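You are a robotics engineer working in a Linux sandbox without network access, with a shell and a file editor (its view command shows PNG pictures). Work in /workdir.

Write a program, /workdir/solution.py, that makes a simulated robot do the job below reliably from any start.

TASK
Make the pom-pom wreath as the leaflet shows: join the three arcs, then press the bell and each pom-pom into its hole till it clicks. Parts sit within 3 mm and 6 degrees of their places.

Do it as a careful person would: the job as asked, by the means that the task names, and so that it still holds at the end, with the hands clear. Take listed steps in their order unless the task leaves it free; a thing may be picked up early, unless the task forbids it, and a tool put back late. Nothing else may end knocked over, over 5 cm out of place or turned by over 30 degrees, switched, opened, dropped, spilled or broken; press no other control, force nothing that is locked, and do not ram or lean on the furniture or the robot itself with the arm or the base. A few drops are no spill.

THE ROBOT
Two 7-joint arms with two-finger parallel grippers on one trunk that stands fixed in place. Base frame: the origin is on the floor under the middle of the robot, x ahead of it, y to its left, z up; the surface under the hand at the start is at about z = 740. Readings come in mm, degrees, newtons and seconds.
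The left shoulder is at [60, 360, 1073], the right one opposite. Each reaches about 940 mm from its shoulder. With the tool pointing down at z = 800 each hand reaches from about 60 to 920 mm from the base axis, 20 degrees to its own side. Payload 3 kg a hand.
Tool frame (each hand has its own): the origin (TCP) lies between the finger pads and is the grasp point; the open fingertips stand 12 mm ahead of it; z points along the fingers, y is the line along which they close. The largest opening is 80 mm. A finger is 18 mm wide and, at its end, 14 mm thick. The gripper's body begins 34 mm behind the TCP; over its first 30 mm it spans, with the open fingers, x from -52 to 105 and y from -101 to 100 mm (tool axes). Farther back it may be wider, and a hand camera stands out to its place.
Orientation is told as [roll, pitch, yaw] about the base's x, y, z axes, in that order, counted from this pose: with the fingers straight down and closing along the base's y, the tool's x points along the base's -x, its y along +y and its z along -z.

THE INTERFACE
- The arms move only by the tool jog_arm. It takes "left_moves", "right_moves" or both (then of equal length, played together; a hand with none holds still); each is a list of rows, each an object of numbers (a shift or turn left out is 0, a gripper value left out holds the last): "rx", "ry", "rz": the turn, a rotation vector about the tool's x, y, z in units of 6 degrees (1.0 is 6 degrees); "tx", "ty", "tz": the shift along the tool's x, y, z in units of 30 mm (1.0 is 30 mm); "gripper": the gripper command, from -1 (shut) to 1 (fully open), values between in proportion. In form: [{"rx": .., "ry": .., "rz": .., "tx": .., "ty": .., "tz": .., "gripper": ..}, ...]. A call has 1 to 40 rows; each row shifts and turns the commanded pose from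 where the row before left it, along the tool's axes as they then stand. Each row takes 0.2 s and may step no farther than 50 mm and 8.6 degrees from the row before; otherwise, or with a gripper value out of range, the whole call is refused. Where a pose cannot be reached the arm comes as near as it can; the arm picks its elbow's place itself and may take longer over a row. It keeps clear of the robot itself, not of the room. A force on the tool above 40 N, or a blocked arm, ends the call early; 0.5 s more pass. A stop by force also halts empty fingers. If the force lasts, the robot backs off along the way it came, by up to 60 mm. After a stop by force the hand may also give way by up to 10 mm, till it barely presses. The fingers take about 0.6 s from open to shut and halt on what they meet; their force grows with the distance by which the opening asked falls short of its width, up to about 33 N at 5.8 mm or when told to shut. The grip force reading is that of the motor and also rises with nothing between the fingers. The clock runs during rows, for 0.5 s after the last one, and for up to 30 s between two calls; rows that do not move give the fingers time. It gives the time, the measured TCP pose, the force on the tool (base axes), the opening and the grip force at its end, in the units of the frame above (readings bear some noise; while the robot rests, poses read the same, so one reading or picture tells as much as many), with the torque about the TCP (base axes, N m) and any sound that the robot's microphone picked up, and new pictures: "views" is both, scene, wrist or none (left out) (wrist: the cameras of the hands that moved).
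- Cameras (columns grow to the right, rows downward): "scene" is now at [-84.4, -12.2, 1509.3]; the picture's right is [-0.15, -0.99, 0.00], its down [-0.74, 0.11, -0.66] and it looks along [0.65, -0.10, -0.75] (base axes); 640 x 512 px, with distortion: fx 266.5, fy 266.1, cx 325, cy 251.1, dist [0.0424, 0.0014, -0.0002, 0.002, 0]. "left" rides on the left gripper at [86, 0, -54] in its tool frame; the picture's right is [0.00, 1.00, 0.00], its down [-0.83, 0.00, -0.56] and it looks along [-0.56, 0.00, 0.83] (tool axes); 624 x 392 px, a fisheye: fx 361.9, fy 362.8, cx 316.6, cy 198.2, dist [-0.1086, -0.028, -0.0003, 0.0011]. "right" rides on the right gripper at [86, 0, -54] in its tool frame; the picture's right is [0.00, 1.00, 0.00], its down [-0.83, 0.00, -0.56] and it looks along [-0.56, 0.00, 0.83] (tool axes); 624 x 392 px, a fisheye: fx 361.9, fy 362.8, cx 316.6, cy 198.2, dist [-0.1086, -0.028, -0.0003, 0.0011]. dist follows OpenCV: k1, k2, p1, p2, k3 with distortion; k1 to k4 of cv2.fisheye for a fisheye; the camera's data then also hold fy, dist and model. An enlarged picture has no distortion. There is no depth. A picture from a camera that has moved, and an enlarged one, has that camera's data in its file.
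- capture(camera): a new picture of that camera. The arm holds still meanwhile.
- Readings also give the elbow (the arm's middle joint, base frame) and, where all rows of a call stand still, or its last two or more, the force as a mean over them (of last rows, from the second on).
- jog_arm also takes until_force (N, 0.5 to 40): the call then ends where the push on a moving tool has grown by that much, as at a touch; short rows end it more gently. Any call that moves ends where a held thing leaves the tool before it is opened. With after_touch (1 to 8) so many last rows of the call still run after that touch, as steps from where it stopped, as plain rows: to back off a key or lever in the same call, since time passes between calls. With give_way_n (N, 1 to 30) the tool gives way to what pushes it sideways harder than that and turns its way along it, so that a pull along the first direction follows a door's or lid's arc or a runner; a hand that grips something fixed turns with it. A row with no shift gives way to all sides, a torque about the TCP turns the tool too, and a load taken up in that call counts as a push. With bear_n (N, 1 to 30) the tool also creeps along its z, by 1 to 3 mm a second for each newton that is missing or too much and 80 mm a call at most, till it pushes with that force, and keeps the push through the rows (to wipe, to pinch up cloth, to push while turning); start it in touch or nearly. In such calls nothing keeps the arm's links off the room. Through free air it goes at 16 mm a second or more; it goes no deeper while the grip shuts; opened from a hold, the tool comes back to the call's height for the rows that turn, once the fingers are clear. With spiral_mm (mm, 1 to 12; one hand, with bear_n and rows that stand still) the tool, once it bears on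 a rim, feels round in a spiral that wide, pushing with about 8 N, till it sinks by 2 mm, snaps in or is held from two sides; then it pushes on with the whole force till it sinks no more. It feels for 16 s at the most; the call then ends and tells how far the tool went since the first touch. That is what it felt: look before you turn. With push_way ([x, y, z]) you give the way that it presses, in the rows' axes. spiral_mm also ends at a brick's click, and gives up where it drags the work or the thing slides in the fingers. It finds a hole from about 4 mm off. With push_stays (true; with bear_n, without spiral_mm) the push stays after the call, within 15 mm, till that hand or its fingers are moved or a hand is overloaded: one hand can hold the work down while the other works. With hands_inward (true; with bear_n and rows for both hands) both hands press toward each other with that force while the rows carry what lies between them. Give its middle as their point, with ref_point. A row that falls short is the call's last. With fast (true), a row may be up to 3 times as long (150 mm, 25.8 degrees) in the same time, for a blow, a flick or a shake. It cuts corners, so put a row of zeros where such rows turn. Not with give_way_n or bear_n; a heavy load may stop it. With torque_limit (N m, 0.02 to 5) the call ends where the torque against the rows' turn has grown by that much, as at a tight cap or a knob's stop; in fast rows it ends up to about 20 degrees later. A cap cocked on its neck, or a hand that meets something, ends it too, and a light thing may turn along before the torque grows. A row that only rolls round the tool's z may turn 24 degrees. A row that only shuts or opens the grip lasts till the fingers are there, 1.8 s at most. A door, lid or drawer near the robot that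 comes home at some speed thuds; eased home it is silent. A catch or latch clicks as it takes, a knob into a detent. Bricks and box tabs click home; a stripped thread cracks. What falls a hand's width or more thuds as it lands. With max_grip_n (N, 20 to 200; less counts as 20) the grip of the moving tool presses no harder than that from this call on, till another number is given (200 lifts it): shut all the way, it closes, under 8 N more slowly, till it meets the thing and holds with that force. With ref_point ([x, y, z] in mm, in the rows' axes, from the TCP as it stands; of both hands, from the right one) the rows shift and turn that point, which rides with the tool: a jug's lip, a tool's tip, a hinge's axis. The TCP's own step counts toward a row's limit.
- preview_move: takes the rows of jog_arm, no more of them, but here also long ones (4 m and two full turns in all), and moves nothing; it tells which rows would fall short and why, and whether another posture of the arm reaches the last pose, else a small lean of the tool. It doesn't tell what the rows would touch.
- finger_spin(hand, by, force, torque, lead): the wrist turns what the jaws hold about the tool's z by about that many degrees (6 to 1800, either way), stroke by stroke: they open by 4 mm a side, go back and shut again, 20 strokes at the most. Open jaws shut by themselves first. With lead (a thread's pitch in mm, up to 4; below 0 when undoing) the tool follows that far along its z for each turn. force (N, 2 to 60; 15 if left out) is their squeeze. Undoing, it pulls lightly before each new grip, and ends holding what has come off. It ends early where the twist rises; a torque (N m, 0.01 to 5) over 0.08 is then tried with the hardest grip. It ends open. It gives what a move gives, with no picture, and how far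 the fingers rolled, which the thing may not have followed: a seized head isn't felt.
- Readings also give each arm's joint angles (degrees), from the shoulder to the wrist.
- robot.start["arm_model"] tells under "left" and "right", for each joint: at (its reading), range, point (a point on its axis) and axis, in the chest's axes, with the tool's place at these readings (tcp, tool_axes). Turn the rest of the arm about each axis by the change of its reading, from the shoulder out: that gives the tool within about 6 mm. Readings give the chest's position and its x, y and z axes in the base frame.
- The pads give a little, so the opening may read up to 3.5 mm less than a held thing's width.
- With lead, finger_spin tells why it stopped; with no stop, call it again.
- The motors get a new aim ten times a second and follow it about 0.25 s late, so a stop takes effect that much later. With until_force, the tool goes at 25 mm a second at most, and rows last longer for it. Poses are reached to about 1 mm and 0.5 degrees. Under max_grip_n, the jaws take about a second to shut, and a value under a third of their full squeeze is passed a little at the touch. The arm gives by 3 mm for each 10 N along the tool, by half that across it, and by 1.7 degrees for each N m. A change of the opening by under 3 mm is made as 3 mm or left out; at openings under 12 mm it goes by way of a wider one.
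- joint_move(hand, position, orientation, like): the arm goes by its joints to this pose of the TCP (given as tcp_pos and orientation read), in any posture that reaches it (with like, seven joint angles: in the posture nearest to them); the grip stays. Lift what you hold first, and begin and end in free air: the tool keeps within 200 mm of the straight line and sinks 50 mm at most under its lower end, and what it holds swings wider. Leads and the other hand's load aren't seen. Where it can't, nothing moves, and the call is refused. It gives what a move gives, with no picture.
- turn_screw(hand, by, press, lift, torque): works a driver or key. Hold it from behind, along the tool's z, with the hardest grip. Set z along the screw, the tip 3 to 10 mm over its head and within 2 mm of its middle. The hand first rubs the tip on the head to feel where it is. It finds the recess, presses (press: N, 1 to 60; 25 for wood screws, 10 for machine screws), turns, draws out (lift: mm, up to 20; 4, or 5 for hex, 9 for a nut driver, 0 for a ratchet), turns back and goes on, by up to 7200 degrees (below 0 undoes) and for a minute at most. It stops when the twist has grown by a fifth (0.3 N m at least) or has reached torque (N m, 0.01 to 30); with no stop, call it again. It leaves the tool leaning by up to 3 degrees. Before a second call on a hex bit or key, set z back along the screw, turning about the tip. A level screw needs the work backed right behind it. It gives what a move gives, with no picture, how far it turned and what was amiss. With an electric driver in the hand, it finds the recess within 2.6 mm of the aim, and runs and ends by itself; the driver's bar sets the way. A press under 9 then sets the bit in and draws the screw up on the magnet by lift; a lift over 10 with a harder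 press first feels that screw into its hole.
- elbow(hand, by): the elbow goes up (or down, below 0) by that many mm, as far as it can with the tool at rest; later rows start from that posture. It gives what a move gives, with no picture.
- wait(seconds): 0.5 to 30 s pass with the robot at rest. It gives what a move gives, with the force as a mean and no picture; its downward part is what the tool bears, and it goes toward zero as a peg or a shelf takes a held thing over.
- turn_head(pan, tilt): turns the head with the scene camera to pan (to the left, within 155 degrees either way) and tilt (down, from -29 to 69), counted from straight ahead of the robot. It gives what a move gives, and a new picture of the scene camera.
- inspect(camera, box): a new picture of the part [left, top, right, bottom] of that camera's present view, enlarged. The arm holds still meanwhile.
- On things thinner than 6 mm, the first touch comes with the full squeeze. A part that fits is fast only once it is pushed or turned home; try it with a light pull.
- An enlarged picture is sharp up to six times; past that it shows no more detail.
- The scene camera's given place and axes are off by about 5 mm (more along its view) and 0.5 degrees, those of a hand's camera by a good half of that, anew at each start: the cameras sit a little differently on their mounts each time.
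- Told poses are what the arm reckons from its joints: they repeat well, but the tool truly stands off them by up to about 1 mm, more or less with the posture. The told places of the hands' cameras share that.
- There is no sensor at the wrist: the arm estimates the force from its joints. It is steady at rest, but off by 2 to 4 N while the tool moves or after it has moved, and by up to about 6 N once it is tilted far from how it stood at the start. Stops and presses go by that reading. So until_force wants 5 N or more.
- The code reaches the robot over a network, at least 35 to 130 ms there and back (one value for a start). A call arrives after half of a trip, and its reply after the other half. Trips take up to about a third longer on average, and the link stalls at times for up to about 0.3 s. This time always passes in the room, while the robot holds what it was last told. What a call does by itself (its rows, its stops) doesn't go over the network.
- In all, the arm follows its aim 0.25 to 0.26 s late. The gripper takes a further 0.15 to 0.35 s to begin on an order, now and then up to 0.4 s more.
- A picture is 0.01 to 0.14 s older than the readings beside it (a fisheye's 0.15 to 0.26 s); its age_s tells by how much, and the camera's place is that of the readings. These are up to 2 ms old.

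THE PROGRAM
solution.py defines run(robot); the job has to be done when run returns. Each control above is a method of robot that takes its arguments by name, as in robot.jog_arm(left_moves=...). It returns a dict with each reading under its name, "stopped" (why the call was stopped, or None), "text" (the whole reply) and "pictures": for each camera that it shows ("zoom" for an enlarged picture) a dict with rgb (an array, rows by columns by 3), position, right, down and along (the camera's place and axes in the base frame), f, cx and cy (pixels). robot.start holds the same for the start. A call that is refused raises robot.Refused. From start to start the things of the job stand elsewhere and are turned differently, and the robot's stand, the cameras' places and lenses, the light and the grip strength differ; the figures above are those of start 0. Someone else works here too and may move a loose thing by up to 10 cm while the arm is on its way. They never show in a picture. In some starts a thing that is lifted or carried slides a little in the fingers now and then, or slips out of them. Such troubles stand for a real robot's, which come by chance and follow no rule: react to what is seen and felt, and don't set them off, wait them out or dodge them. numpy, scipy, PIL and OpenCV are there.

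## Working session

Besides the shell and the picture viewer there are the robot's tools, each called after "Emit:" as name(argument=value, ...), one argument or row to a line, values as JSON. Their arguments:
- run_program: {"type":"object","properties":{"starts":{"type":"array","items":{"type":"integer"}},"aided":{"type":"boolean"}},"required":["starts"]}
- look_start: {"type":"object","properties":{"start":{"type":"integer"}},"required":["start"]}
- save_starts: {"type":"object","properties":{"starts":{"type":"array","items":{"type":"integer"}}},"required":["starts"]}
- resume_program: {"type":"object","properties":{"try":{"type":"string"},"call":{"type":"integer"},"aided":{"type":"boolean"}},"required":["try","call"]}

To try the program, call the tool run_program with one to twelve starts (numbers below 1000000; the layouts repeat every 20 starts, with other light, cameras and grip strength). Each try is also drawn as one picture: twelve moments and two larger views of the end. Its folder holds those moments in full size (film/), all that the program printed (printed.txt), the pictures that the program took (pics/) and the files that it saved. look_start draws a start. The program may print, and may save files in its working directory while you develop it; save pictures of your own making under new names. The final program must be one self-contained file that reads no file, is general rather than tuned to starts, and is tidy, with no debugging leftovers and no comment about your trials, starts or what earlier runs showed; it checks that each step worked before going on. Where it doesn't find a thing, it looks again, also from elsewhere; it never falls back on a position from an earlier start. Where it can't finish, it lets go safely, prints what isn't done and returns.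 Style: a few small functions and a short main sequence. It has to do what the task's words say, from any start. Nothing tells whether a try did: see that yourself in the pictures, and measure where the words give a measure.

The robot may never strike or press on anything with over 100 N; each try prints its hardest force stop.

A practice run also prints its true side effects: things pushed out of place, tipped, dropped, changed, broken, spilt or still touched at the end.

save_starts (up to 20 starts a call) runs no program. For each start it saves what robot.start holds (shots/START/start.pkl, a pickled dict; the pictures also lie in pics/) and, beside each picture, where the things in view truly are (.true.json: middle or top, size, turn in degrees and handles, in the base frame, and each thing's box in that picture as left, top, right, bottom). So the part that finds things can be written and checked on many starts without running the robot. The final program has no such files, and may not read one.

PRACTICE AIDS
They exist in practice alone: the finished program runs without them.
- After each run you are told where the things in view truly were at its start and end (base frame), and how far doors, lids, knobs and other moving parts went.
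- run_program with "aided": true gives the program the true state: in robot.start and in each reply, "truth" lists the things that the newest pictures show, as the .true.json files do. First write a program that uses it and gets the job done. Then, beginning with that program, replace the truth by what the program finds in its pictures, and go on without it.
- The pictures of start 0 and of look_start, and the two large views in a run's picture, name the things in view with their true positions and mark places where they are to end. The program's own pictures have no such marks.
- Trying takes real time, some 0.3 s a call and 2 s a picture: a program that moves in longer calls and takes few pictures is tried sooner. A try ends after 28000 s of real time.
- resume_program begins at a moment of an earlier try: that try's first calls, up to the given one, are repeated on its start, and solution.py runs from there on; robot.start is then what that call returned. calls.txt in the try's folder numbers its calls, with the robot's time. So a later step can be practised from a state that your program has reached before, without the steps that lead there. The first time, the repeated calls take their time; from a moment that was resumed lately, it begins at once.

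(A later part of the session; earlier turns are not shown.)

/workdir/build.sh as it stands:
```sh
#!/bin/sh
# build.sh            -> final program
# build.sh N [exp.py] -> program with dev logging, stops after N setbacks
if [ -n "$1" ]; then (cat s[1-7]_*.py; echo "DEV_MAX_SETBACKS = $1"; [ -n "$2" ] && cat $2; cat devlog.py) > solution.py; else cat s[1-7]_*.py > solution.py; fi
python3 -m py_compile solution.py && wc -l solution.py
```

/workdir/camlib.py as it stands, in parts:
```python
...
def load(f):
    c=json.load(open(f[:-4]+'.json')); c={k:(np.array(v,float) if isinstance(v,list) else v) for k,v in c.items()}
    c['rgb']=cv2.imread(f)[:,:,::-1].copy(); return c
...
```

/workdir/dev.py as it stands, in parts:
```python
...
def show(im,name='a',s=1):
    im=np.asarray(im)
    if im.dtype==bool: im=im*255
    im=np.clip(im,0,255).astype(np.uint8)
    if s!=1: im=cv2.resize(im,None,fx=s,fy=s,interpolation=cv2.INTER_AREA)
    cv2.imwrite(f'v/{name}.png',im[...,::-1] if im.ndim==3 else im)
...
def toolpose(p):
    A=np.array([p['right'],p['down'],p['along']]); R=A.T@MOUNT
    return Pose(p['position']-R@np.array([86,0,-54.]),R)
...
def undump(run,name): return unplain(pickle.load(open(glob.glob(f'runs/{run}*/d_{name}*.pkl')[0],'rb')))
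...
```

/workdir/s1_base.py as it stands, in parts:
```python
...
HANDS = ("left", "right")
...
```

View /workdir/runs/033_start88/film.png

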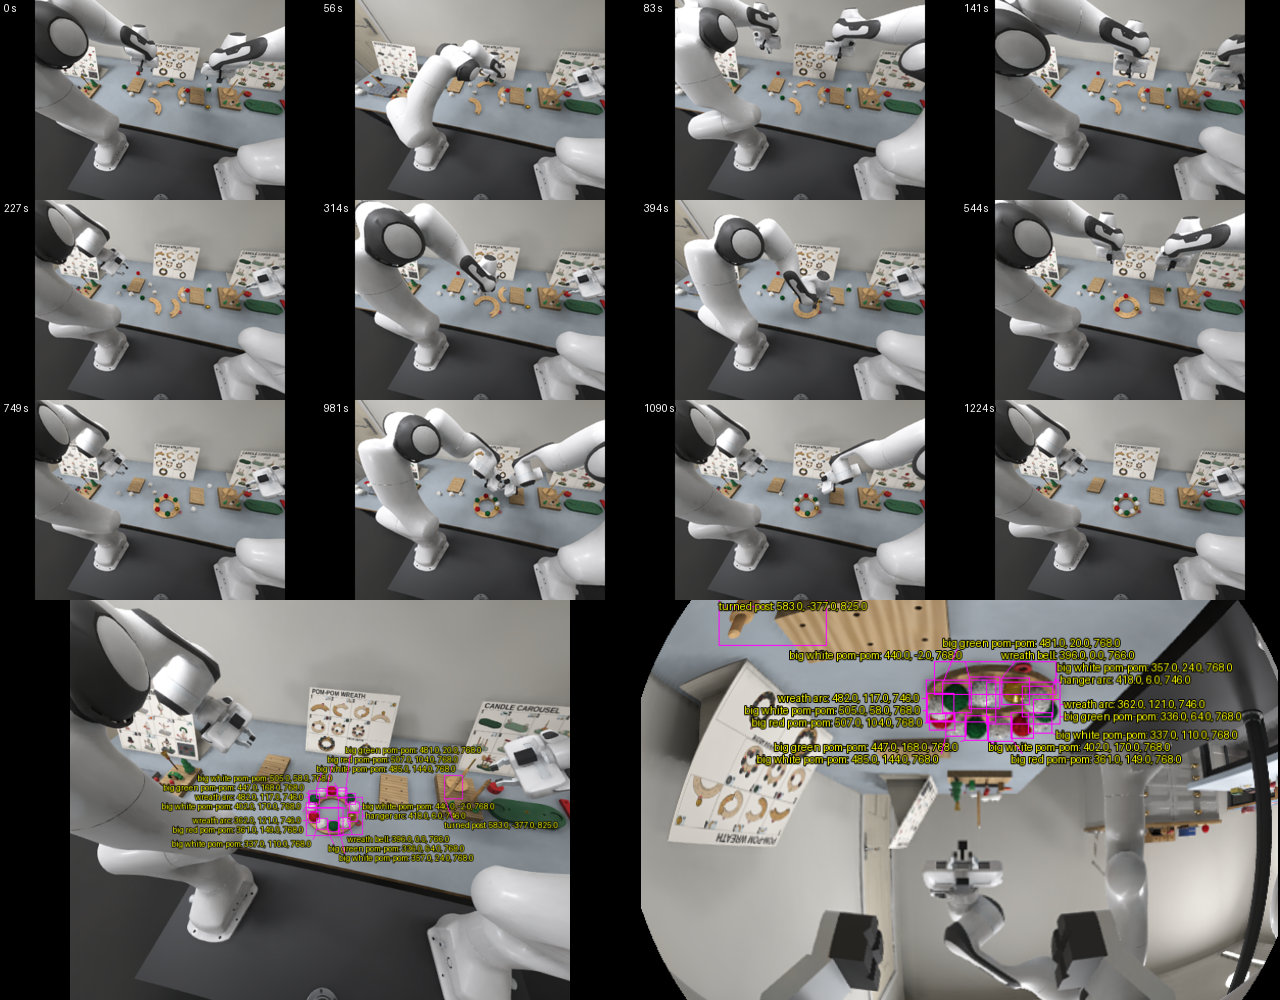

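Emit:
run_program(
  starts=[96,97,98,99,100,101,102,103],
)

```text
start 96: the program ran to its end; ended at 835 s after 472 calls; force stops 0; side effects: none; picture: runs/034_start96/film.png
truly, at the start (base frame, mm): hanger arc middle [734.0, -61.0, 746.0], turned -77.0 degrees; wreath arc middle [628.0, 68.0, 746.0], turned 0.0 degrees; wreath arc middle [634.0, -226.0, 746.0], turned -178.0 degrees; big white pom-pom middle [658.0, 33.0, 757.0], turned 143.0 degrees; wreath bell middle [740.0, -298.0, 754.0], turned 85.0 degrees; big white pom-pom middle [625.0, -95.0, 757.0], turned 14.0 degrees; big green pom-pom middle [512.0, -414.0, 760.0], turned 25.0 degrees; big white pom-pom middle [506.0, -234.0, 760.0], turned -55.0 degrees; big red pom-pom middle [669.0, 303.0, 763.0], turned 25.0 degrees; big white pom-pom middle [712.0, 332.0, 760.0], turned 179.0 degrees; big green pom-pom middle [529.0, -61.0, 760.0], turned 76.0 degrees; big white pom-pom middle [591.0, -285.0, 760.0], turned -98.0 degrees; big red pom-pom middle [585.0, -499.0, 760.0], turned 39.0 degrees; big white pom-pom middle [697.0, -463.0, 760.0], turned 5.0 degrees; big green pom-pom middle [594.0, 20.0, 760.0], turned 77.0 degrees; pom-pom block middle [714.0, 187.0, 751.0], turned -91.0 degrees
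truly, at the end (base frame, mm): hanger arc middle [434.0, 158.0, 746.0], turned 0.0 degrees; wreath arc middle [373.0, 45.0, 746.0], turned 120.0 degrees; wreath arc middle [494.0, 45.0, 746.0], turned -120.0 degrees; big white pom-pom middle [349.0, 102.0, 768.0], turned -127.0 degrees; wreath bell middle [457.0, 164.0, 766.0], turned 152.0 degrees; big white pom-pom middle [519.0, 57.0, 768.0], turned -2.0 degrees; big green pom-pom middle [519.0, 103.0, 768.0], turned -90.0 degrees; big white pom-pom middle [411.0, 164.0, 768.0], turned -152.0 degrees; big red pom-pom middle [349.0, 57.0, 768.0], turned 116.0 degrees; big white pom-pom middle [371.0, 18.0, 768.0], turned 151.0 degrees; big green pom-pom middle [372.0, 142.0, 768.0], turned 44.0 degrees; big white pom-pom middle [457.0, -5.0, 769.0], turned -174.0 degrees; big red pom-pom middle [496.0, 17.0, 768.0], turned -146.0 degrees; big white pom-pom middle [496.0, 142.0, 768.0], turned -30.0 degrees; big green pom-pom middle [411.0, -5.0, 768.0], turned 162.0 degrees; mitten arm middle [435.0, 570.0, 784.0], turned -90.0 degrees
The wreath is made.

start 97: the program ran to its end; ended at 851 s after 460 calls; force stops 0; side effects: none; picture: runs/034_start97/film.png
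truly, at the start (base frame, mm): hanger arc middle [737.0, -3.0, 746.0], turned -76.0 degrees; wreath arc middle [461.0, -63.0, 746.0], turned -79.0 degrees; wreath arc middle [634.0, -176.0, 746.0], turned -178.0 degrees; big white pom-pom middle [714.0, 385.0, 760.0], turned -89.0 degrees; wreath bell middle [777.0, -366.0, 760.0], turned 30.0 degrees; big white pom-pom middle [618.0, 356.0, 760.0], turned -68.0 degrees; big green pom-pom middle [793.0, -211.0, 760.0], turned -53.0 degrees; big white pom-pom middle [483.0, -366.0, 760.0], turned 114.0 degrees; big red pom-pom middle [658.0, 32.0, 757.0], turned -117.0 degrees; big white pom-pom middle [656.0, 139.0, 760.0], turned 53.0 degrees; big green pom-pom middle [605.0, 9.0, 760.0], turned -21.0 degrees; big white pom-pom middle [511.0, -256.0, 760.0], turned -154.0 degrees; big red pom-pom middle [768.0, -266.0, 760.0], turned 66.0 degrees; big white pom-pom middle [593.0, -437.0, 760.0], turned 141.0 degrees; big green pom-pom middle [727.0, 115.0, 760.0], turned -47.0 degrees; pom-pom block middle [569.0, 289.0, 751.0], turned -124.0 degrees
truly, at the end (base frame, mm): hanger arc middle [431.0, 121.0, 746.0], turned 0.0 degrees; wreath arc middle [371.0, 8.0, 746.0], turned 120.0 degrees; wreath arc middle [492.0, 8.0, 746.0], turned -120.0 degrees; big white pom-pom middle [516.0, 21.0, 768.0], turned 75.0 degrees; wreath bell middle [454.0, 128.0, 766.0], turned -33.0 degrees; big white pom-pom middle [493.0, 105.0, 768.0], turned 141.0 degrees; big green pom-pom middle [516.0, 66.0, 768.0], turned -73.0 degrees; big white pom-pom middle [408.0, 127.0, 768.0], turned -165.0 degrees; big red pom-pom middle [346.0, 19.0, 768.0], turned 145.0 degrees; big white pom-pom middle [455.0, -42.0, 768.0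], turned 3.0 degrees; big green pom-pom middle [369.0, 105.0, 768.0], turned -135.0 degrees; big white pom-pom middle [346.0, 65.0, 768.0], turned -105.0 degrees; big red pom-pom middle [494.0, -19.0, 768.0], turned -149.0 degrees; big white pom-pom middle [369.0, -20.0, 768.0], turned -63.0 degrees; big green pom-pom middle [409.0, -43.0, 768.0], turned 179.0 degrees; turned post middle [633.0, -527.0, 825.0], turned -90.0 degrees
The wreath is made.

start 98: the program ran to its end; ended at 877 s after 485 calls; force stops 0; side effects: none; picture: runs/034_start98/film.png
truly, at the start (base frame, mm): hanger arc middle [688.0, 38.0, 746.0], turned -78.0 degrees; wreath arc middle [566.0, 166.0, 746.0], turned 2.0 degrees; wreath arc middle [584.0, -126.0, 746.0], turned -178.0 degrees; big white pom-pom middle [461.0, 228.0, 760.0], turned 33.0 degrees; wreath bell middle [472.0, -226.0, 758.0], turned 80.0 degrees; big white pom-pom middle [537.0, 169.0, 772.0], turned 93.0 degrees; big green pom-pom middle [445.0, -343.0, 760.0], turned 50.0 degrees; big white pom-pom middle [731.0, -298.0, 760.0], turned 91.0 degrees; big red pom-pom middle [555.0, 89.0, 760.0], turned -101.0 degrees; big white pom-pom middle [689.0, 355.0, 760.0], turned -73.0 degrees; big green pom-pom middle [597.0, 118.0, 757.0], turned 178.0 degrees; big white pom-pom middle [540.0, -153.0, 772.0], turned -144.0 degrees; big red pom-pom middle [639.0, -174.0, 760.0], turned 159.0 degrees; big white pom-pom middle [633.0, -358.0, 760.0], turned 104.0 degrees; big green pom-pom middle [653.0, 194.0, 760.0], turned -6.0 degrees; pom-pom block middle [595.0, -270.0, 751.0], turned -90.0 degrees
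truly, at the end (base frame, mm): hanger arc middle [483.0, 45.0, 746.0], turned -60.0 degrees; wreath arc middle [354.0, 39.0, 746.0], turned 60.0 degrees; wreath arc middle [415.0, -64.0, 746.0], turned 180.0 degrees; big white pom-pom middle [392.0, 90.0, 768.0], turned 15.0 degrees; wreath bell middle [500.0, 28.0, 767.0], turned -12.0 degrees; big white pom-pom middle [438.0, -80.0, 768.0], turned 2.0 degrees; big green pom-pom middle [477.0, -57.0, 768.0], turned -149.0 degrees; big white pom-pom middle [353.0, -57.0, 768.0], turned -46.0 degrees; big red pom-pom middle [352.0, 67.0, 768.0], turned 56.0 degrees; big white pom-pom middle [329.0, 28.0, 768.0], turned 75.0 degrees; big green pom-pom middle [437.0, 90.0, 768.0], turned 48.0 degrees; big white pom-pom middle [477.0, 67.0, 768.0], turned -47.0 degrees; big red pom-pom middle [392.0, -80.0, 768.0], turned 166.0 degrees; big white pom-pom middle [500.0, -18.0, 768.0], turned -91.0 degrees; big green pom-pom middle [330.0, -18.0, 768.0], turned -90.0 degrees; turned post middle [583.0, -477.0, 825.0], turned -90.0 degrees
Setback: the green pom-pom is not where it was seen.
The wreath is made.

start 99: the program ran to its end; ended at 820 s after 444 calls; force stops 0; side effects: none; picture: runs/034_start99/film.png
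truly, at the start (base frame, mm): hanger arc middle [710.0, -102.0, 746.0], turned -76.0 degrees; wreath arc middle [535.0, 13.0, 746.0], turned -72.0 degrees; wreath arc middle [634.0, -276.0, 746.0], turned -178.0 degrees; big white pom-pom middle [794.0, -16.0, 757.0], turned -79.0 degrees; wreath bell middle [617.0, -520.0, 758.0], turned 20.0 degrees; big white pom-pom middle [716.0, 51.0, 760.0], turned 140.0 degrees; big green pom-pom middle [511.0, -440.0, 760.0], turned 50.0 degrees; big white pom-pom middle [493.0, -374.0, 760.0], turned 106.0 degrees; big red pom-pom middle [519.0, 129.0, 760.0], turned 179.0 degrees; big white pom-pom middle [703.0, 127.0, 761.0], turned -134.0 degrees; big green pom-pom middle [493.0, -98.0, 760.0], turned -33.0 degrees; big white pom-pom middle [665.0, -341.0, 760.0], turned -65.0 degrees; big red pom-pom middle [795.0, -495.0, 760.0], turned 60.0 degrees; big white pom-pom middle [788.0, -424.0, 760.0], turned -156.0 degrees; big green pom-pom middle [835.0, 200.0, 759.0], turned -41.0 degrees; pom-pom block middle [645.0, -420.0, 751.0], turned -90.0 degrees
truly, at the end (base frame, mm): hanger arc middle [368.0, 0.0, 746.0], turned 58.0 degrees; wreath arc middle [432.0, -110.0, 746.0], turned 179.0 degrees; wreath arc middle [495.0, -8.0, 746.0], turned -62.0 degrees; big white pom-pom middle [414.0, 44.0, 768.0], turned -64.0 degrees; wreath bell middle [374.0, 23.0, 766.0], turned -121.0 degrees; big white pom-pom middle [370.0, -102.0, 768.0], turned 132.0 degrees; big green pom-pom middle [494.0, -105.0, 768.0], turned -151.0 degrees; big white pom-pom middle [351.0, -17.0, 769.0], turned -108.0 degrees; big red pom-pom middle [409.0, -125.0, 768.0], turned 164.0 degrees; big white pom-pom middle [498.0, 19.0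, 768.0], turned 148.0 degrees; big green pom-pom middle [349.0, -62.0, 768.0], turned 89.0 degrees; big white pom-pom middle [519.0, -67.0, 768.0], turned -28.0 degrees; big red pom-pom middle [520.0, -21.0, 768.0], turned -76.0 degrees; big white pom-pom middle [454.0, -127.0, 768.0], turned -168.0 degrees; big green pom-pom middle [459.0, 43.0, 768.0], turned 177.0 degrees; mitten arm middle [435.0, 520.0, 784.0], turned -90.0 degrees
The wreath is made.

start 100: the program ran to its end; ended at 1663 s after 764 calls; force stops 0; side effects: none; picture: runs/034_start100/film.png
truly, at the start (base frame, mm): hanger arc middle [728.0, -17.0, 746.0], turned -73.0 degrees; wreath arc middle [468.0, -3.0, 746.0], turned 3.0 degrees; wreath arc middle [648.0, -185.0, 746.0], turned -179.0 degrees; big white pom-pom middle [539.0, 131.0, 760.0], turned -111.0 degrees; wreath bell middle [669.0, -192.0, 770.0], turned 21.0 degrees; big white pom-pom middle [743.0, 109.0, 760.0], turned 103.0 degrees; big green pom-pom middle [809.0, -313.0, 760.0], turned -179.0 degrees; big white pom-pom middle [767.0, -227.0, 760.0], turned -42.0 degrees; big red pom-pom middle [815.0, 50.0, 757.0], turned -101.0 degrees; big white pom-pom middle [887.0, 324.0, 757.0], turned 143.0 degrees; big green pom-pom middle [665.0, -14.0, 760.0], turned -37.0 degrees; big white pom-pom middle [566.0, -433.0, 760.0], turned -121.0 degrees; big red pom-pom middle [682.0, -241.0, 757.0], turned 106.0 degrees; big white pom-pom middle [798.0, -401.0, 760.0], turned -160.0 degrees; big green pom-pom middle [634.0, -80.0, 760.0], turned -160.0 degrees; pom-pom block middle [656.0, -329.0, 751.0], turned -91.0 degrees
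truly, at the end (base frame, mm): hanger arc middle [438.0, -146.0, 746.0], turned -177.0 degrees; wreath arc middle [491.0, -30.0, 746.0], turned -57.0 degrees; wreath arc middle [371.0, -36.0, 746.0], turned 63.0 degrees; big white pom-pom middle [461.0, -152.0, 768.0], turned -163.0 degrees; wreath bell middle [415.0, -154.0, 766.0], turned 124.0 degrees; big white pom-pom middle [519.0, -86.0, 768.0], turned 76.0 degrees; big green pom-pom middle [349.0, -95.0, 768.0], turned 101.0 degrees; big white pom-pom middle [347.0, -50.0, 768.0], turned -104.0 degrees; big red pom-pom middle [368.0, -8.0, 768.0], turned -92.0 degrees; big white pom-pom middle [374.0, -133.0, 768.0], turned -57.0 degrees; big green pom-pom middle [452.0, 18.0, 768.0], turned -12.0 degrees; big white pom-pom middle [406.0, 16.0, 768.0], turned 124.0 degrees; big red pom-pom middle [517.0, -41.0, 768.0], turned -49.0 degrees; big white pom-pom middle [492.0, -2.0, 768.0], turned -44.0 degrees; big green pom-pom middle [499.0, -127.0, 768.0], turned -134.0 degrees; turned post middle [633.0, -527.0, 825.0], turned -90.0 degrees
Setback: the arc caught on the joint.
Setback: the arc caught on the joint.
Setback: the arc caught on the joint.
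Setback: the arc has slid in the fingers.
Setback: the arc caught on the joint.
Setback: the arc has slid in the fingers.
Setback: the arm was stopped: stopped in row 5 (right hand): the held thing left the tool; the commanded pose is now the measured one.
The wreath is made.

start 101: the program ran to its end; ended at 901 s after 500 calls; force stops 0; side effects: none; picture: runs/034_start101/film.png
truly, at the start (base frame, mm): hanger arc middle [676.0, -109.0, 746.0], turned -75.0 degrees; wreath arc middle [531.0, 29.0, 746.0], turned 21.0 degrees; wreath arc middle [600.0, -282.0, 746.0], turned 175.0 degrees; big white pom-pom middle [620.0, 111.0, 760.0], turned 162.0 degrees; wreath bell middle [627.0, -533.0, 758.0], turned 123.0 degrees; big white pom-pom middle [425.0, -45.0, 760.0], turned 72.0 degrees; big green pom-pom middle [538.0, -556.0, 760.0], turned -151.0 degrees; big white pom-pom middle [436.0, -292.0, 760.0], turned -159.0 degrees; big red pom-pom middle [749.0, -45.0, 757.0], turned 64.0 degrees; big white pom-pom middle [626.0, -34.0, 772.0], turned 103.0 degrees; big green pom-pom middle [350.0, 96.0, 757.0], turned 76.0 degrees; big white pom-pom middle [752.0, -479.0, 760.0], turned -17.0 degrees; big red pom-pom middle [720.0, -402.0, 760.0], turned 13.0 degrees; big white pom-pom middle [649.0, -296.0, 772.0], turned 21.0 degrees; big green pom-pom middle [556.0, -145.0, 760.0], turned -118.0 degrees; pom-pom block middle [595.0, -420.0, 751.0], turned -90.0 degrees
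truly, at the end (base frame, mm): hanger arc middle [415.0, -165.0, 746.0], turned -178.0 degrees; wreath arc middle [471.0, -49.0, 746.0], turned -58.0 degrees; wreath arc middle [350.0, -54.0, 746.0], turned 62.0 degrees; big white pom-pom middle [326.0, -66.0, 768.0], turned 80.0 degrees; wreath bell middle [392.0, -173.0, 766.0], turned -12.0 degrees; big white pom-pom middle [438.0, -171.0, 768.0], turned 18.0 degrees; big green pom-pom middle [327.0, -111.0, 768.0], turned -81.0 degrees; big white pom-pom middle [498.0, -106.0, 768.0], turned -103.0 degrees; big red pom-pom middle [347.0, -26.0, 768.0], turned 87.0 degrees; big white pom-pom middle [472.0, -21.0, 768.0], turned -27.0 degrees; big green pom-pom middle [432.0, 0.0, 768.0], turned -177.0 degrees; big white pom-pom middle [385.0, -2.0, 768.0], turned -164.0 degrees; big red pom-pom middle [496.0, -60.0, 768.0], turned -72.0 degrees; big white pom-pom middle [352.0, -152.0, 768.0], turned -36.0 degrees; big green pom-pom middle [476.0, -147.0, 768.0], turned -134.0 degrees; tall fir tree middle [490.0, 520.0, 798.0], turned -90.0 degrees
The wreath is made.

start 102: the program ran to its end; ended at 1019 s after 549 calls; force stops 0; side effects: none; picture: runs/034_start102/film.png
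truly, at the start (base frame, mm): hanger arc middle [671.0, -9.0, 746.0], turned 1.0 degrees; wreath arc middle [599.0, 152.0, 746.0], turned -4.0 degrees; wreath arc middle [584.0, -126.0, 746.0], turned -178.0 degrees; big white pom-pom middle [370.0, 274.0, 757.0], turned -161.0 degrees; wreath bell middle [725.0, -345.0, 758.0], turned 148.0 degrees; big white pom-pom middle [519.0, -17.0, 757.0], turned 108.0 degrees; big green pom-pom middle [563.0, -384.0, 760.0], turned 165.0 degrees; big white pom-pom middle [668.0, -185.0, 761.0], turned 140.0 degrees; big red pom-pom middle [722.0, 189.0, 760.0], turned 34.0 degrees; big white pom-pom middle [621.0, 174.0, 772.0], turned -3.0 degrees; big green pom-pom middle [573.0, 57.0, 757.0], turned 14.0 degrees; big white pom-pom middle [733.0, -280.0, 760.0], turned 36.0 degrees; big red pom-pom middle [453.0, -157.0, 760.0], turned 171.0 degrees; big white pom-pom middle [598.0, -183.0, 757.0], turned 115.0 degrees; big green pom-pom middle [546.0, 425.0, 760.0], turned -23.0 degrees; pom-pom block middle [492.0, 299.0, 751.0], turned -95.0 degrees
truly, at the end (base frame, mm): hanger arc middle [481.0, 39.0, 746.0], turned -60.0 degrees; wreath arc middle [353.0, 35.0, 746.0], turned 60.0 degrees; wreath arc middle [413.0, -70.0, 746.0], turned 180.0 degrees; big white pom-pom middle [391.0, 85.0, 768.0], turned 60.0 degrees; wreath bell middle [498.0, 22.0, 766.0], turned -75.0 degrees; big white pom-pom middle [328.0, 22.0, 768.0], turned 119.0 degrees; big green pom-pom middle [328.0, -22.0, 768.0], turned -68.0 degrees; big white pom-pom middle [436.0, -86.0, 768.0], turned 179.0 degrees; big red pom-pom middle [390.0, -85.0, 768.0], turned 149.0 degrees; big white pom-pom middle [476.0, 62.0, 769.0], turned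 121.0 degrees; big green pom-pom middle [436.0, 85.0, 768.0], turned 57.0 degrees; big white pom-pom middle [498.0, -24.0, 768.0], turned -119.0 degrees; big red pom-pom middle [351.0, 63.0, 768.0], turned -136.0 degrees; big white pom-pom middle [351.0, -63.0, 768.0], turned -59.0 degrees; big green pom-pom middle [475.0, -63.0, 768.0], turned 56.0 degrees; turned post middle [583.0, -477.0, 825.0], turned -90.0 degrees
Setback: the green pom-pom is not where it was seen.
The wreath is made.

start 103: the program ran to its end; ended at 1057 s after 549 calls; force stops 1, the hardest at 40 N; side effects: none; picture: runs/034_start103/film.png
truly, at the start (base frame, mm): hanger arc middle [672.0, -16.0, 746.0], turned -50.0 degrees; wreath arc middle [413.0, -30.0, 746.0], turned -19.0 degrees; wreath arc middle [584.0, -226.0, 746.0], turned -178.0 degrees; big white pom-pom middle [465.0, 94.0, 760.0], turned -149.0 degrees; wreath bell middle [709.0, -316.0, 763.0], turned 31.0 degrees; big white pom-pom middle [595.0, -109.0, 760.0], turned -125.0 degrees; big green pom-pom middle [706.0, -274.0, 760.0], turned -80.0 degrees; big white pom-pom middle [745.0, -238.0, 760.0], turned -159.0 degrees; big red pom-pom middle [730.0, 275.0, 760.0], turned -7.0 degrees; big white pom-pom middle [766.0, 184.0, 760.0], turned -100.0 degrees; big green pom-pom middle [561.0, 360.0, 760.0], turned -81.0 degrees; big white pom-pom middle [721.0, -426.0, 760.0], turned 10.0 degrees; big red pom-pom middle [439.0, -306.0, 760.0], turned -123.0 degrees; big white pom-pom middle [560.0, -259.0, 772.0], turned -28.0 degrees; big green pom-pom middle [375.0, -136.0, 757.0], turned 70.0 degrees; pom-pom block middle [579.0, 224.0, 751.0], turned -85.0 degrees
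truly, at the end (base frame, mm): hanger arc middle [416.0, -179.0, 746.0], turned -180.0 degrees; wreath arc middle [475.0, -66.0, 746.0], turned -60.0 degrees; wreath arc middle [355.0, -66.0, 746.0], turned 60.0 degrees; big white pom-pom middle [438.0, -186.0, 768.0], turned -153.0 degrees; wreath bell middle [393.0, -185.0, 766.0], turned -91.0 degrees; big white pom-pom middle [501.0, -124.0, 768.0], turned -105.0 degrees; big green pom-pom middle [331.0, -123.0, 768.0], turned 120.0 degrees; big white pom-pom middle [393.0, -16.0, 768.0], turned -166.0 degrees; big red pom-pom middle [500.0, -77.0, 768.0], turned 105.0 degrees; big white pom-pom middle [354.0, -163.0, 768.0], turned 120.0 degrees; big green pom-pom middle [478.0, -163.0, 768.0], turned -150.0 degrees; big white pom-pom middle [478.0, -38.0, 768.0], turned -45.0 degrees; big red pom-pom middle [353.0, -39.0, 768.0], turned -109.0 degrees; big white pom-pom middle [331.0, -78.0, 768.0], turned -112.0 degrees; big green pom-pom middle [438.0, -16.0, 769.0], turned -89.0 degrees; tall fir tree middle [490.0, 570.0, 798.0], turned -90.0 degrees
Setback: the arm was stopped: stopped in row 8 (right hand): the force on the tool passed its limit at 40 N (the readings are from after the stop); the commanded pose is now the measured one.
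Setback: the peg does not show.
The wreath is made.
```

```bash
cd /workdir; head -c 600 runs/034_start100/calls.txt; echo; grep -n -i 'stop' runs/034_start103/calls.txt | head -5 | cut -c1-250; ./build.sh 5
```

```text
1 2.5 s jog_arm
2 4.2 s jog_arm
3 6.2 s jog_arm
4 7.3 s jog_arm
5 10.1 s jog_arm
6 11.8 s jog_arm
7 14.3 s jog_arm
8 16.0 s jog_arm
9 19.2 s jog_arm
10 20.1 s jog_arm
11 23.1 s jog_arm
12 24.0 s jog_arm
13 27.6 s jog_arm
14 50.0 s joint_move
15 53.0 s jog_arm
16 54.0 s jog_arm
17 55.2 s jog_arm
18 57.4 s jog_arm
19 59.2 s jog_arm
20 60.8 s jog_arm
21 64.8 s jog_arm
22 66.7 s jog_arm
23 67.8 s jog_arm
24 69.0 s jog_arm
25 70.3 s jog_arm
26 71.3 s jog_arm
27 75.2 s jog_arm
28 76.1 s jog_arm
29 78.5 s jog_arm
30 79.5 s jog_arm
31 80.5 s jog_arm
32 82.7 s jog_arm
33 84.5 s jog_arm
34 86.0 s jog_ar
1745 solution.py
```

View /workdir/runs/034_start100/film.png

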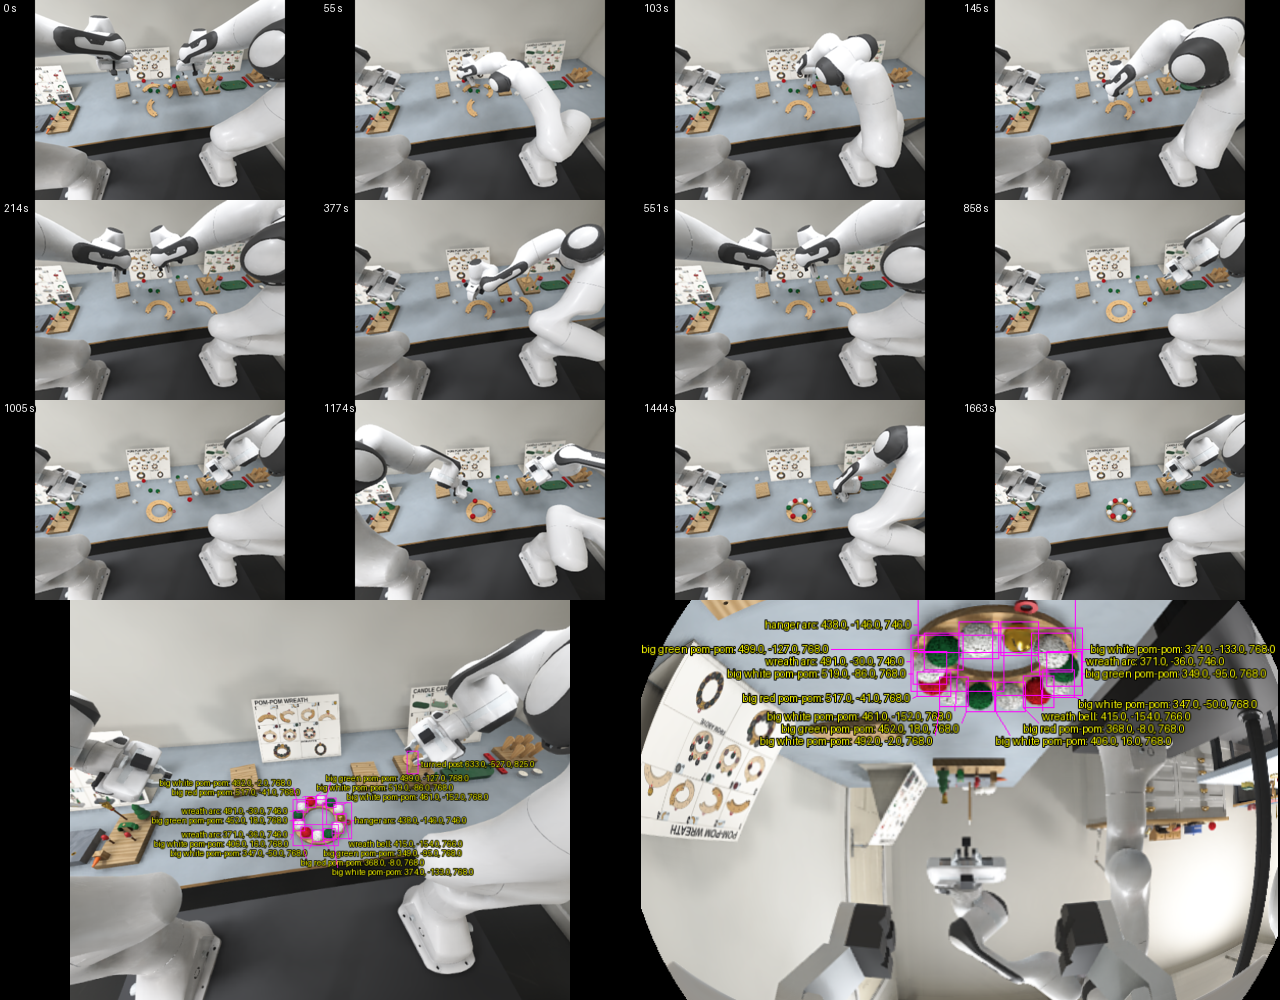

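Emit:
run_program(
  starts=[100,103],
)

```text
start 100: the program ran to its end; ended at 1019 s after 543 calls; force stops 0; side effects: none; picture: runs/035_start100/film.png
truly, at the start (base frame, mm): hanger arc middle [728.0, -17.0, 746.0], turned -73.0 degrees; wreath arc middle [468.0, -3.0, 746.0], turned 3.0 degrees; wreath arc middle [648.0, -185.0, 746.0], turned -179.0 degrees; big white pom-pom middle [539.0, 131.0, 760.0], turned -111.0 degrees; wreath bell middle [669.0, -192.0, 770.0], turned 21.0 degrees; big white pom-pom middle [743.0, 109.0, 760.0], turned 103.0 degrees; big green pom-pom middle [809.0, -313.0, 760.0], turned -179.0 degrees; big white pom-pom middle [767.0, -227.0, 760.0], turned -42.0 degrees; big red pom-pom middle [815.0, 50.0, 757.0], turned -101.0 degrees; big white pom-pom middle [887.0, 324.0, 757.0], turned 143.0 degrees; big green pom-pom middle [665.0, -14.0, 760.0], turned -37.0 degrees; big white pom-pom middle [566.0, -433.0, 760.0], turned -121.0 degrees; big red pom-pom middle [682.0, -241.0, 757.0], turned 106.0 degrees; big white pom-pom middle [798.0, -401.0, 760.0], turned -160.0 degrees; big green pom-pom middle [634.0, -80.0, 760.0], turned -160.0 degrees; pom-pom block middle [656.0, -329.0, 751.0], turned -91.0 degrees
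truly, at the end (base frame, mm): hanger arc middle [429.0, -139.0, 746.0], turned 175.0 degrees; wreath arc middle [498.0, -31.0, 746.0], turned -65.0 degrees; wreath arc middle [378.0, -21.0, 746.0], turned 55.0 degrees; big white pom-pom middle [451.0, -148.0, 768.0], turned -169.0 degrees; wreath bell middle [406.0, -144.0, 766.0], turned -102.0 degrees; big white pom-pom middle [518.0, -91.0, 768.0], turned 69.0 degrees; big green pom-pom middle [349.0, -76.0, 768.0], turned -93.0 degrees; big white pom-pom middle [352.0, -32.0, 768.0], turned -114.0 degrees; big red pom-pom middle [379.0, 7.0, 768.0], turned -96.0 degrees; big white pom-pom middle [368.0, -118.0, 768.0], turned -65.0 degrees; big green pom-pom middle [465.0, 22.0, 768.0], turned -16.0 degrees; big white pom-pom middle [420.0, 25.0, 768.0], turned 115.0 degrees; big red pom-pom middle [522.0, -45.0, 768.0], turned -63.0 degrees; big white pom-pom middle [503.0, -4.0, 768.0], turned -50.0 degrees; big green pom-pom middle [493.0, -128.0, 768.0], turned -140.0 degrees; turned post middle [633.0, -527.0, 825.0], turned -90.0 degrees
Setback: the arm was stopped: stopped in row 4 (right hand): the held thing left the tool; the commanded pose is now the measured one.
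Setback: the peg does not show.
The wreath is made.
time 1019.3 misses 0

start 103: the program ran to its end; ended at 952 s after 511 calls; force stops 0; side effects: none; picture: runs/035_start103/film.png
truly, at the start (base frame, mm): hanger arc middle [672.0, -16.0, 746.0], turned -50.0 degrees; wreath arc middle [413.0, -30.0, 746.0], turned -19.0 degrees; wreath arc middle [584.0, -226.0, 746.0], turned -178.0 degrees; big white pom-pom middle [465.0, 94.0, 760.0], turned -149.0 degrees; wreath bell middle [709.0, -316.0, 763.0], turned 31.0 degrees; big white pom-pom middle [595.0, -109.0, 760.0], turned -125.0 degrees; big green pom-pom middle [706.0, -274.0, 760.0], turned -80.0 degrees; big white pom-pom middle [745.0, -238.0, 760.0], turned -159.0 degrees; big red pom-pom middle [730.0, 275.0, 760.0], turned -7.0 degrees; big white pom-pom middle [766.0, 184.0, 760.0], turned -100.0 degrees; big green pom-pom middle [561.0, 360.0, 760.0], turned -81.0 degrees; big white pom-pom middle [721.0, -426.0, 760.0], turned 10.0 degrees; big red pom-pom middle [439.0, -306.0, 760.0], turned -123.0 degrees; big white pom-pom middle [560.0, -259.0, 772.0], turned -28.0 degrees; big green pom-pom middle [375.0, -136.0, 757.0], turned 70.0 degrees; pom-pom block middle [579.0, 224.0, 751.0], turned -85.0 degrees
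truly, at the end (base frame, mm): hanger arc middle [414.0, -177.0, 746.0], turned 179.0 degrees; wreath arc middle [477.0, -65.0, 746.0], turned -62.0 degrees; wreath arc middle [357.0, -62.0, 746.0], turned 58.0 degrees; big white pom-pom middle [436.0, -184.0, 768.0], turned -167.0 degrees; wreath bell middle [391.0, -183.0, 766.0], turned 88.0 degrees; big white pom-pom middle [500.0, -124.0, 768.0], turned -87.0 degrees; big green pom-pom middle [331.0, -119.0, 768.0], turned 118.0 degrees; big white pom-pom middle [395.0, -13.0, 768.0], turned -156.0 degrees; big red pom-pom middle [356.0, -34.0, 768.0], turned -91.0 degrees; big white pom-pom middle [352.0, -159.0, 768.0], turned 119.0 degrees; big green pom-pom middle [477.0, -162.0, 768.0], turned -153.0 degrees; big white pom-pom middle [480.0, -38.0, 768.0], turned -48.0 degrees; big red pom-pom middle [502.0, -78.0, 768.0], turned -77.0 degrees; big white pom-pom middle [332.0, -73.0, 768.0], turned -122.0 degrees; big green pom-pom middle [441.0, -14.0, 768.0], turned -122.0 degrees; tall fir tree middle [490.0, 570.0, 798.0], turned -90.0 degrees
Setback: the peg does not show.
The wreath is made.
time 951.9 misses 3
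```

```bash
cd /workdir && cat camlib.py | head -40; ls runs/034_start100/pics | grep png | head -75 | tr '\n' ' '; echo; sed -n 48,95p runs/034_start100/calls.txt | awk '{printf "%s:%s ", $1,$2}'; echo; cat runs/034_start100/pics/$(ls runs/034_start100/pics | grep json | sed -n 20p)
```

```text
import numpy as np, cv2, json, glob
def load(f):
    c=json.load(open(f[:-4]+'.json')); c={k:(np.array(v,float) if isinstance(v,list) else v) for k,v in c.items()}
    c['rgb']=cv2.imread(f)[:,:,::-1].copy(); return c
def pic(run,i):
    return load(sorted(glob.glob(f'runs/{run:03d}_*/pics/{i:03d}_*.png'))[0])
def axes(c): return np.array([c['right'],c['down'],c['along']])
def project(c,P):
    P=np.asarray(P,float); q=(P-c['position'])@axes(c).T
    x,y,z=q[...,0],q[...,1],q[...,2]; m=c.get('model'); k=c.get('dist')
    if m=='fisheye':
        r=np.hypot(x,y)+1e-9; t=np.arctan2(r,z); td=t*(1+k[0]*t**2+k[1]*t**4+k[2]*t**6+k[3]*t**8); a,b=x/r*td,y/r*td
    else:
        a,b=x/z,y/z
        if m=='radial':
            r2=a*a+b*b; s=1+k[0]*r2+k[1]*r2**2+k[4]*r2**3
            a,b=a*s+2*k[2]*a*b+k[3]*(r2+2*a*a),b*s+k[2]*(r2+2*b*b)+2*k[3]*a*b
    return np.stack([c['f']*a+c['cx'],c.get('fy',c['f'])*b+c['cy']],-1)
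def rays(c,uv):
    uv=np.asarray(uv,float); sh=uv.shape[:-1]; K=np.array([[c['f'],0,c['cx']],[0,c.get('fy',c['f']),c['cy']],[0,0,1]]); u=uv.reshape(-1,1,2)
    m=c.get('model')
    n=cv2.fisheye.undistortPoints(u,K,np.array(c['dist'])) if m=='fisheye' else cv2.undistortPoints(u,K,np.array(c['dist']) if m else None)
    d=np.c_[n.reshape(-1,2),np.ones(len(n))]@axes(c); d/=np.linalg.norm(d,axis=1,keepdims=True)
    return d.reshape(*sh,3)
def onplane(c,uv,z):
    d=rays(c,uv); return c['position']+d*((z-c['position'][2])/d[...,2])[...,None]
def ortho(c,ctr,z,half,res):
    n=int(2*half/res); g=(np.arange(n)-(n-1)/2)*res
    X,Y=np.meshgrid(ctr[0]+g,ctr[1]-g); uv=project(c,np.stack([X,Y,X*0+z],-1)).astype(np.float32)
    return cv2.remap(c['rgb'],uv[...,0],uv[...,1],cv2.INTER_LINEAR)
def survey(run,first=0,n=9999):
    d=glob.glob(f'runs/{run}*')[0]
    F=[f for f in sorted(glob.glob(d+'/pics/*.png')) if ('_left' in f or '_right' in f) and '/000_' not in f]
    return [dict(load(f),cam=f.split('_')[-1][:-4]) for f in F[first:first+n]]
def truth(s):
    seen={}
    for k in (s%20,):
        for c in ['scene','right','left']:
            for t in json.load(open(f'shots/{k}/pics/000_{c}.true.json'))['things']: seen[(t['name'],tuple(t['centre']))]=t
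    return list(seen.values())
000_left.png 000_right.png 000_scene.png 002_left.png 002_right.png 005_left.png 005_right.png 007_left.png 007_right.png 010_left.png 010_right.png 013_left.png 013_right.png 015_left.png 015_right.png 021_right.png 034_right.png 037_right.png 039_right.png 047_right.png 056_right.png 059_right.png 072_right.png 085_right.png 088_right.png 095_right.png 113_left.png 113_right.png 115_left.png 115_right.png 117_left.png 117_right.png 119_left.png 119_right.png 122_left.png 122_right.png 124_left.png 124_right.png 128_right.png 130_right.png 137_right.png 153_left.png 153_right.png 155_left.png 155_right.png 158_left.png 158_right.png 160_left.png 160_right.png 162_left.png 162_right.png 164_left.png 164_right.png 169_right.png 179_right.png 182_right.png 186_right.png 193_right.png 208_left.png 208_right.png 211_left.png 211_right.png 213_left.png 213_right.png 215_left.png 215_right.png 217_left.png 217_right.png 219_left.png 219_right.png 223_right.png 225_right.png 231_right.png 241_left.png 241_right.png 
48:108.7 49:110.2 50:112.2 51:114.1 52:115.2 53:116.4 54:121.5 55:122.5 56:123.6 57:125.8 58:127.4 59:128.9 60:134.5 61:136.4 62:137.6 63:138.7 64:144.5 65:145.5 66:152.3 67:153.3 68:154.3 69:156.5 70:158.1 71:159.7 72:167.0 73:168.0 74:169.0 75:170.9 76:174.3 77:175.6 78:179.0 79:180.1 80:181.5 81:188.1 82:190.3 83:191.4 84:192.6 85:195.7 86:197.7 87:201.2 88:202.2 89:203.9 90:204.9 91:206.8 92:207.8 93:209.5 94:210.5 95:213.6 
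{"position": [549.9, -91.9, 833.0], "right": [-0.8661, -0.4997, 0.0034], "down": [-0.4141, 0.7215, 0.5549], "along": [-0.2797, 0.4792, -0.8319], "f": 361.9, "cx": 316.6, "cy": 198.2, "fy": 362.8, "dist": [-0.1086, -0.028, -0.0003, 0.0011], "model": "fisheye", "age_s": 0.226}
```

```bash
cd /workdir && cat > t43.py <<'E'
from dev import *
import os
run='runs/034_start100/pics/'
sc,cams=undump('035_start100','scene_002'); cams=dict(zip(HANDS,cams))
ims=[]
for i in (85,88,95,128,130,137,182,186,193):
    p=camlib.load(run+'%03d_right.png'%i); im=p['rgb'].copy(); tp=toolpose(p)
    cv2.putText(im,'%d %s'%(i,np.round(tp.at)),(5,20),0,.7,(255,255,0),2); ims.append(im)
show(np.vstack([np.hstack(ims[i:i+3]) for i in (0,3,6)]),s=0.85)
E
python3 t43.py
```

```text
(no output)
```

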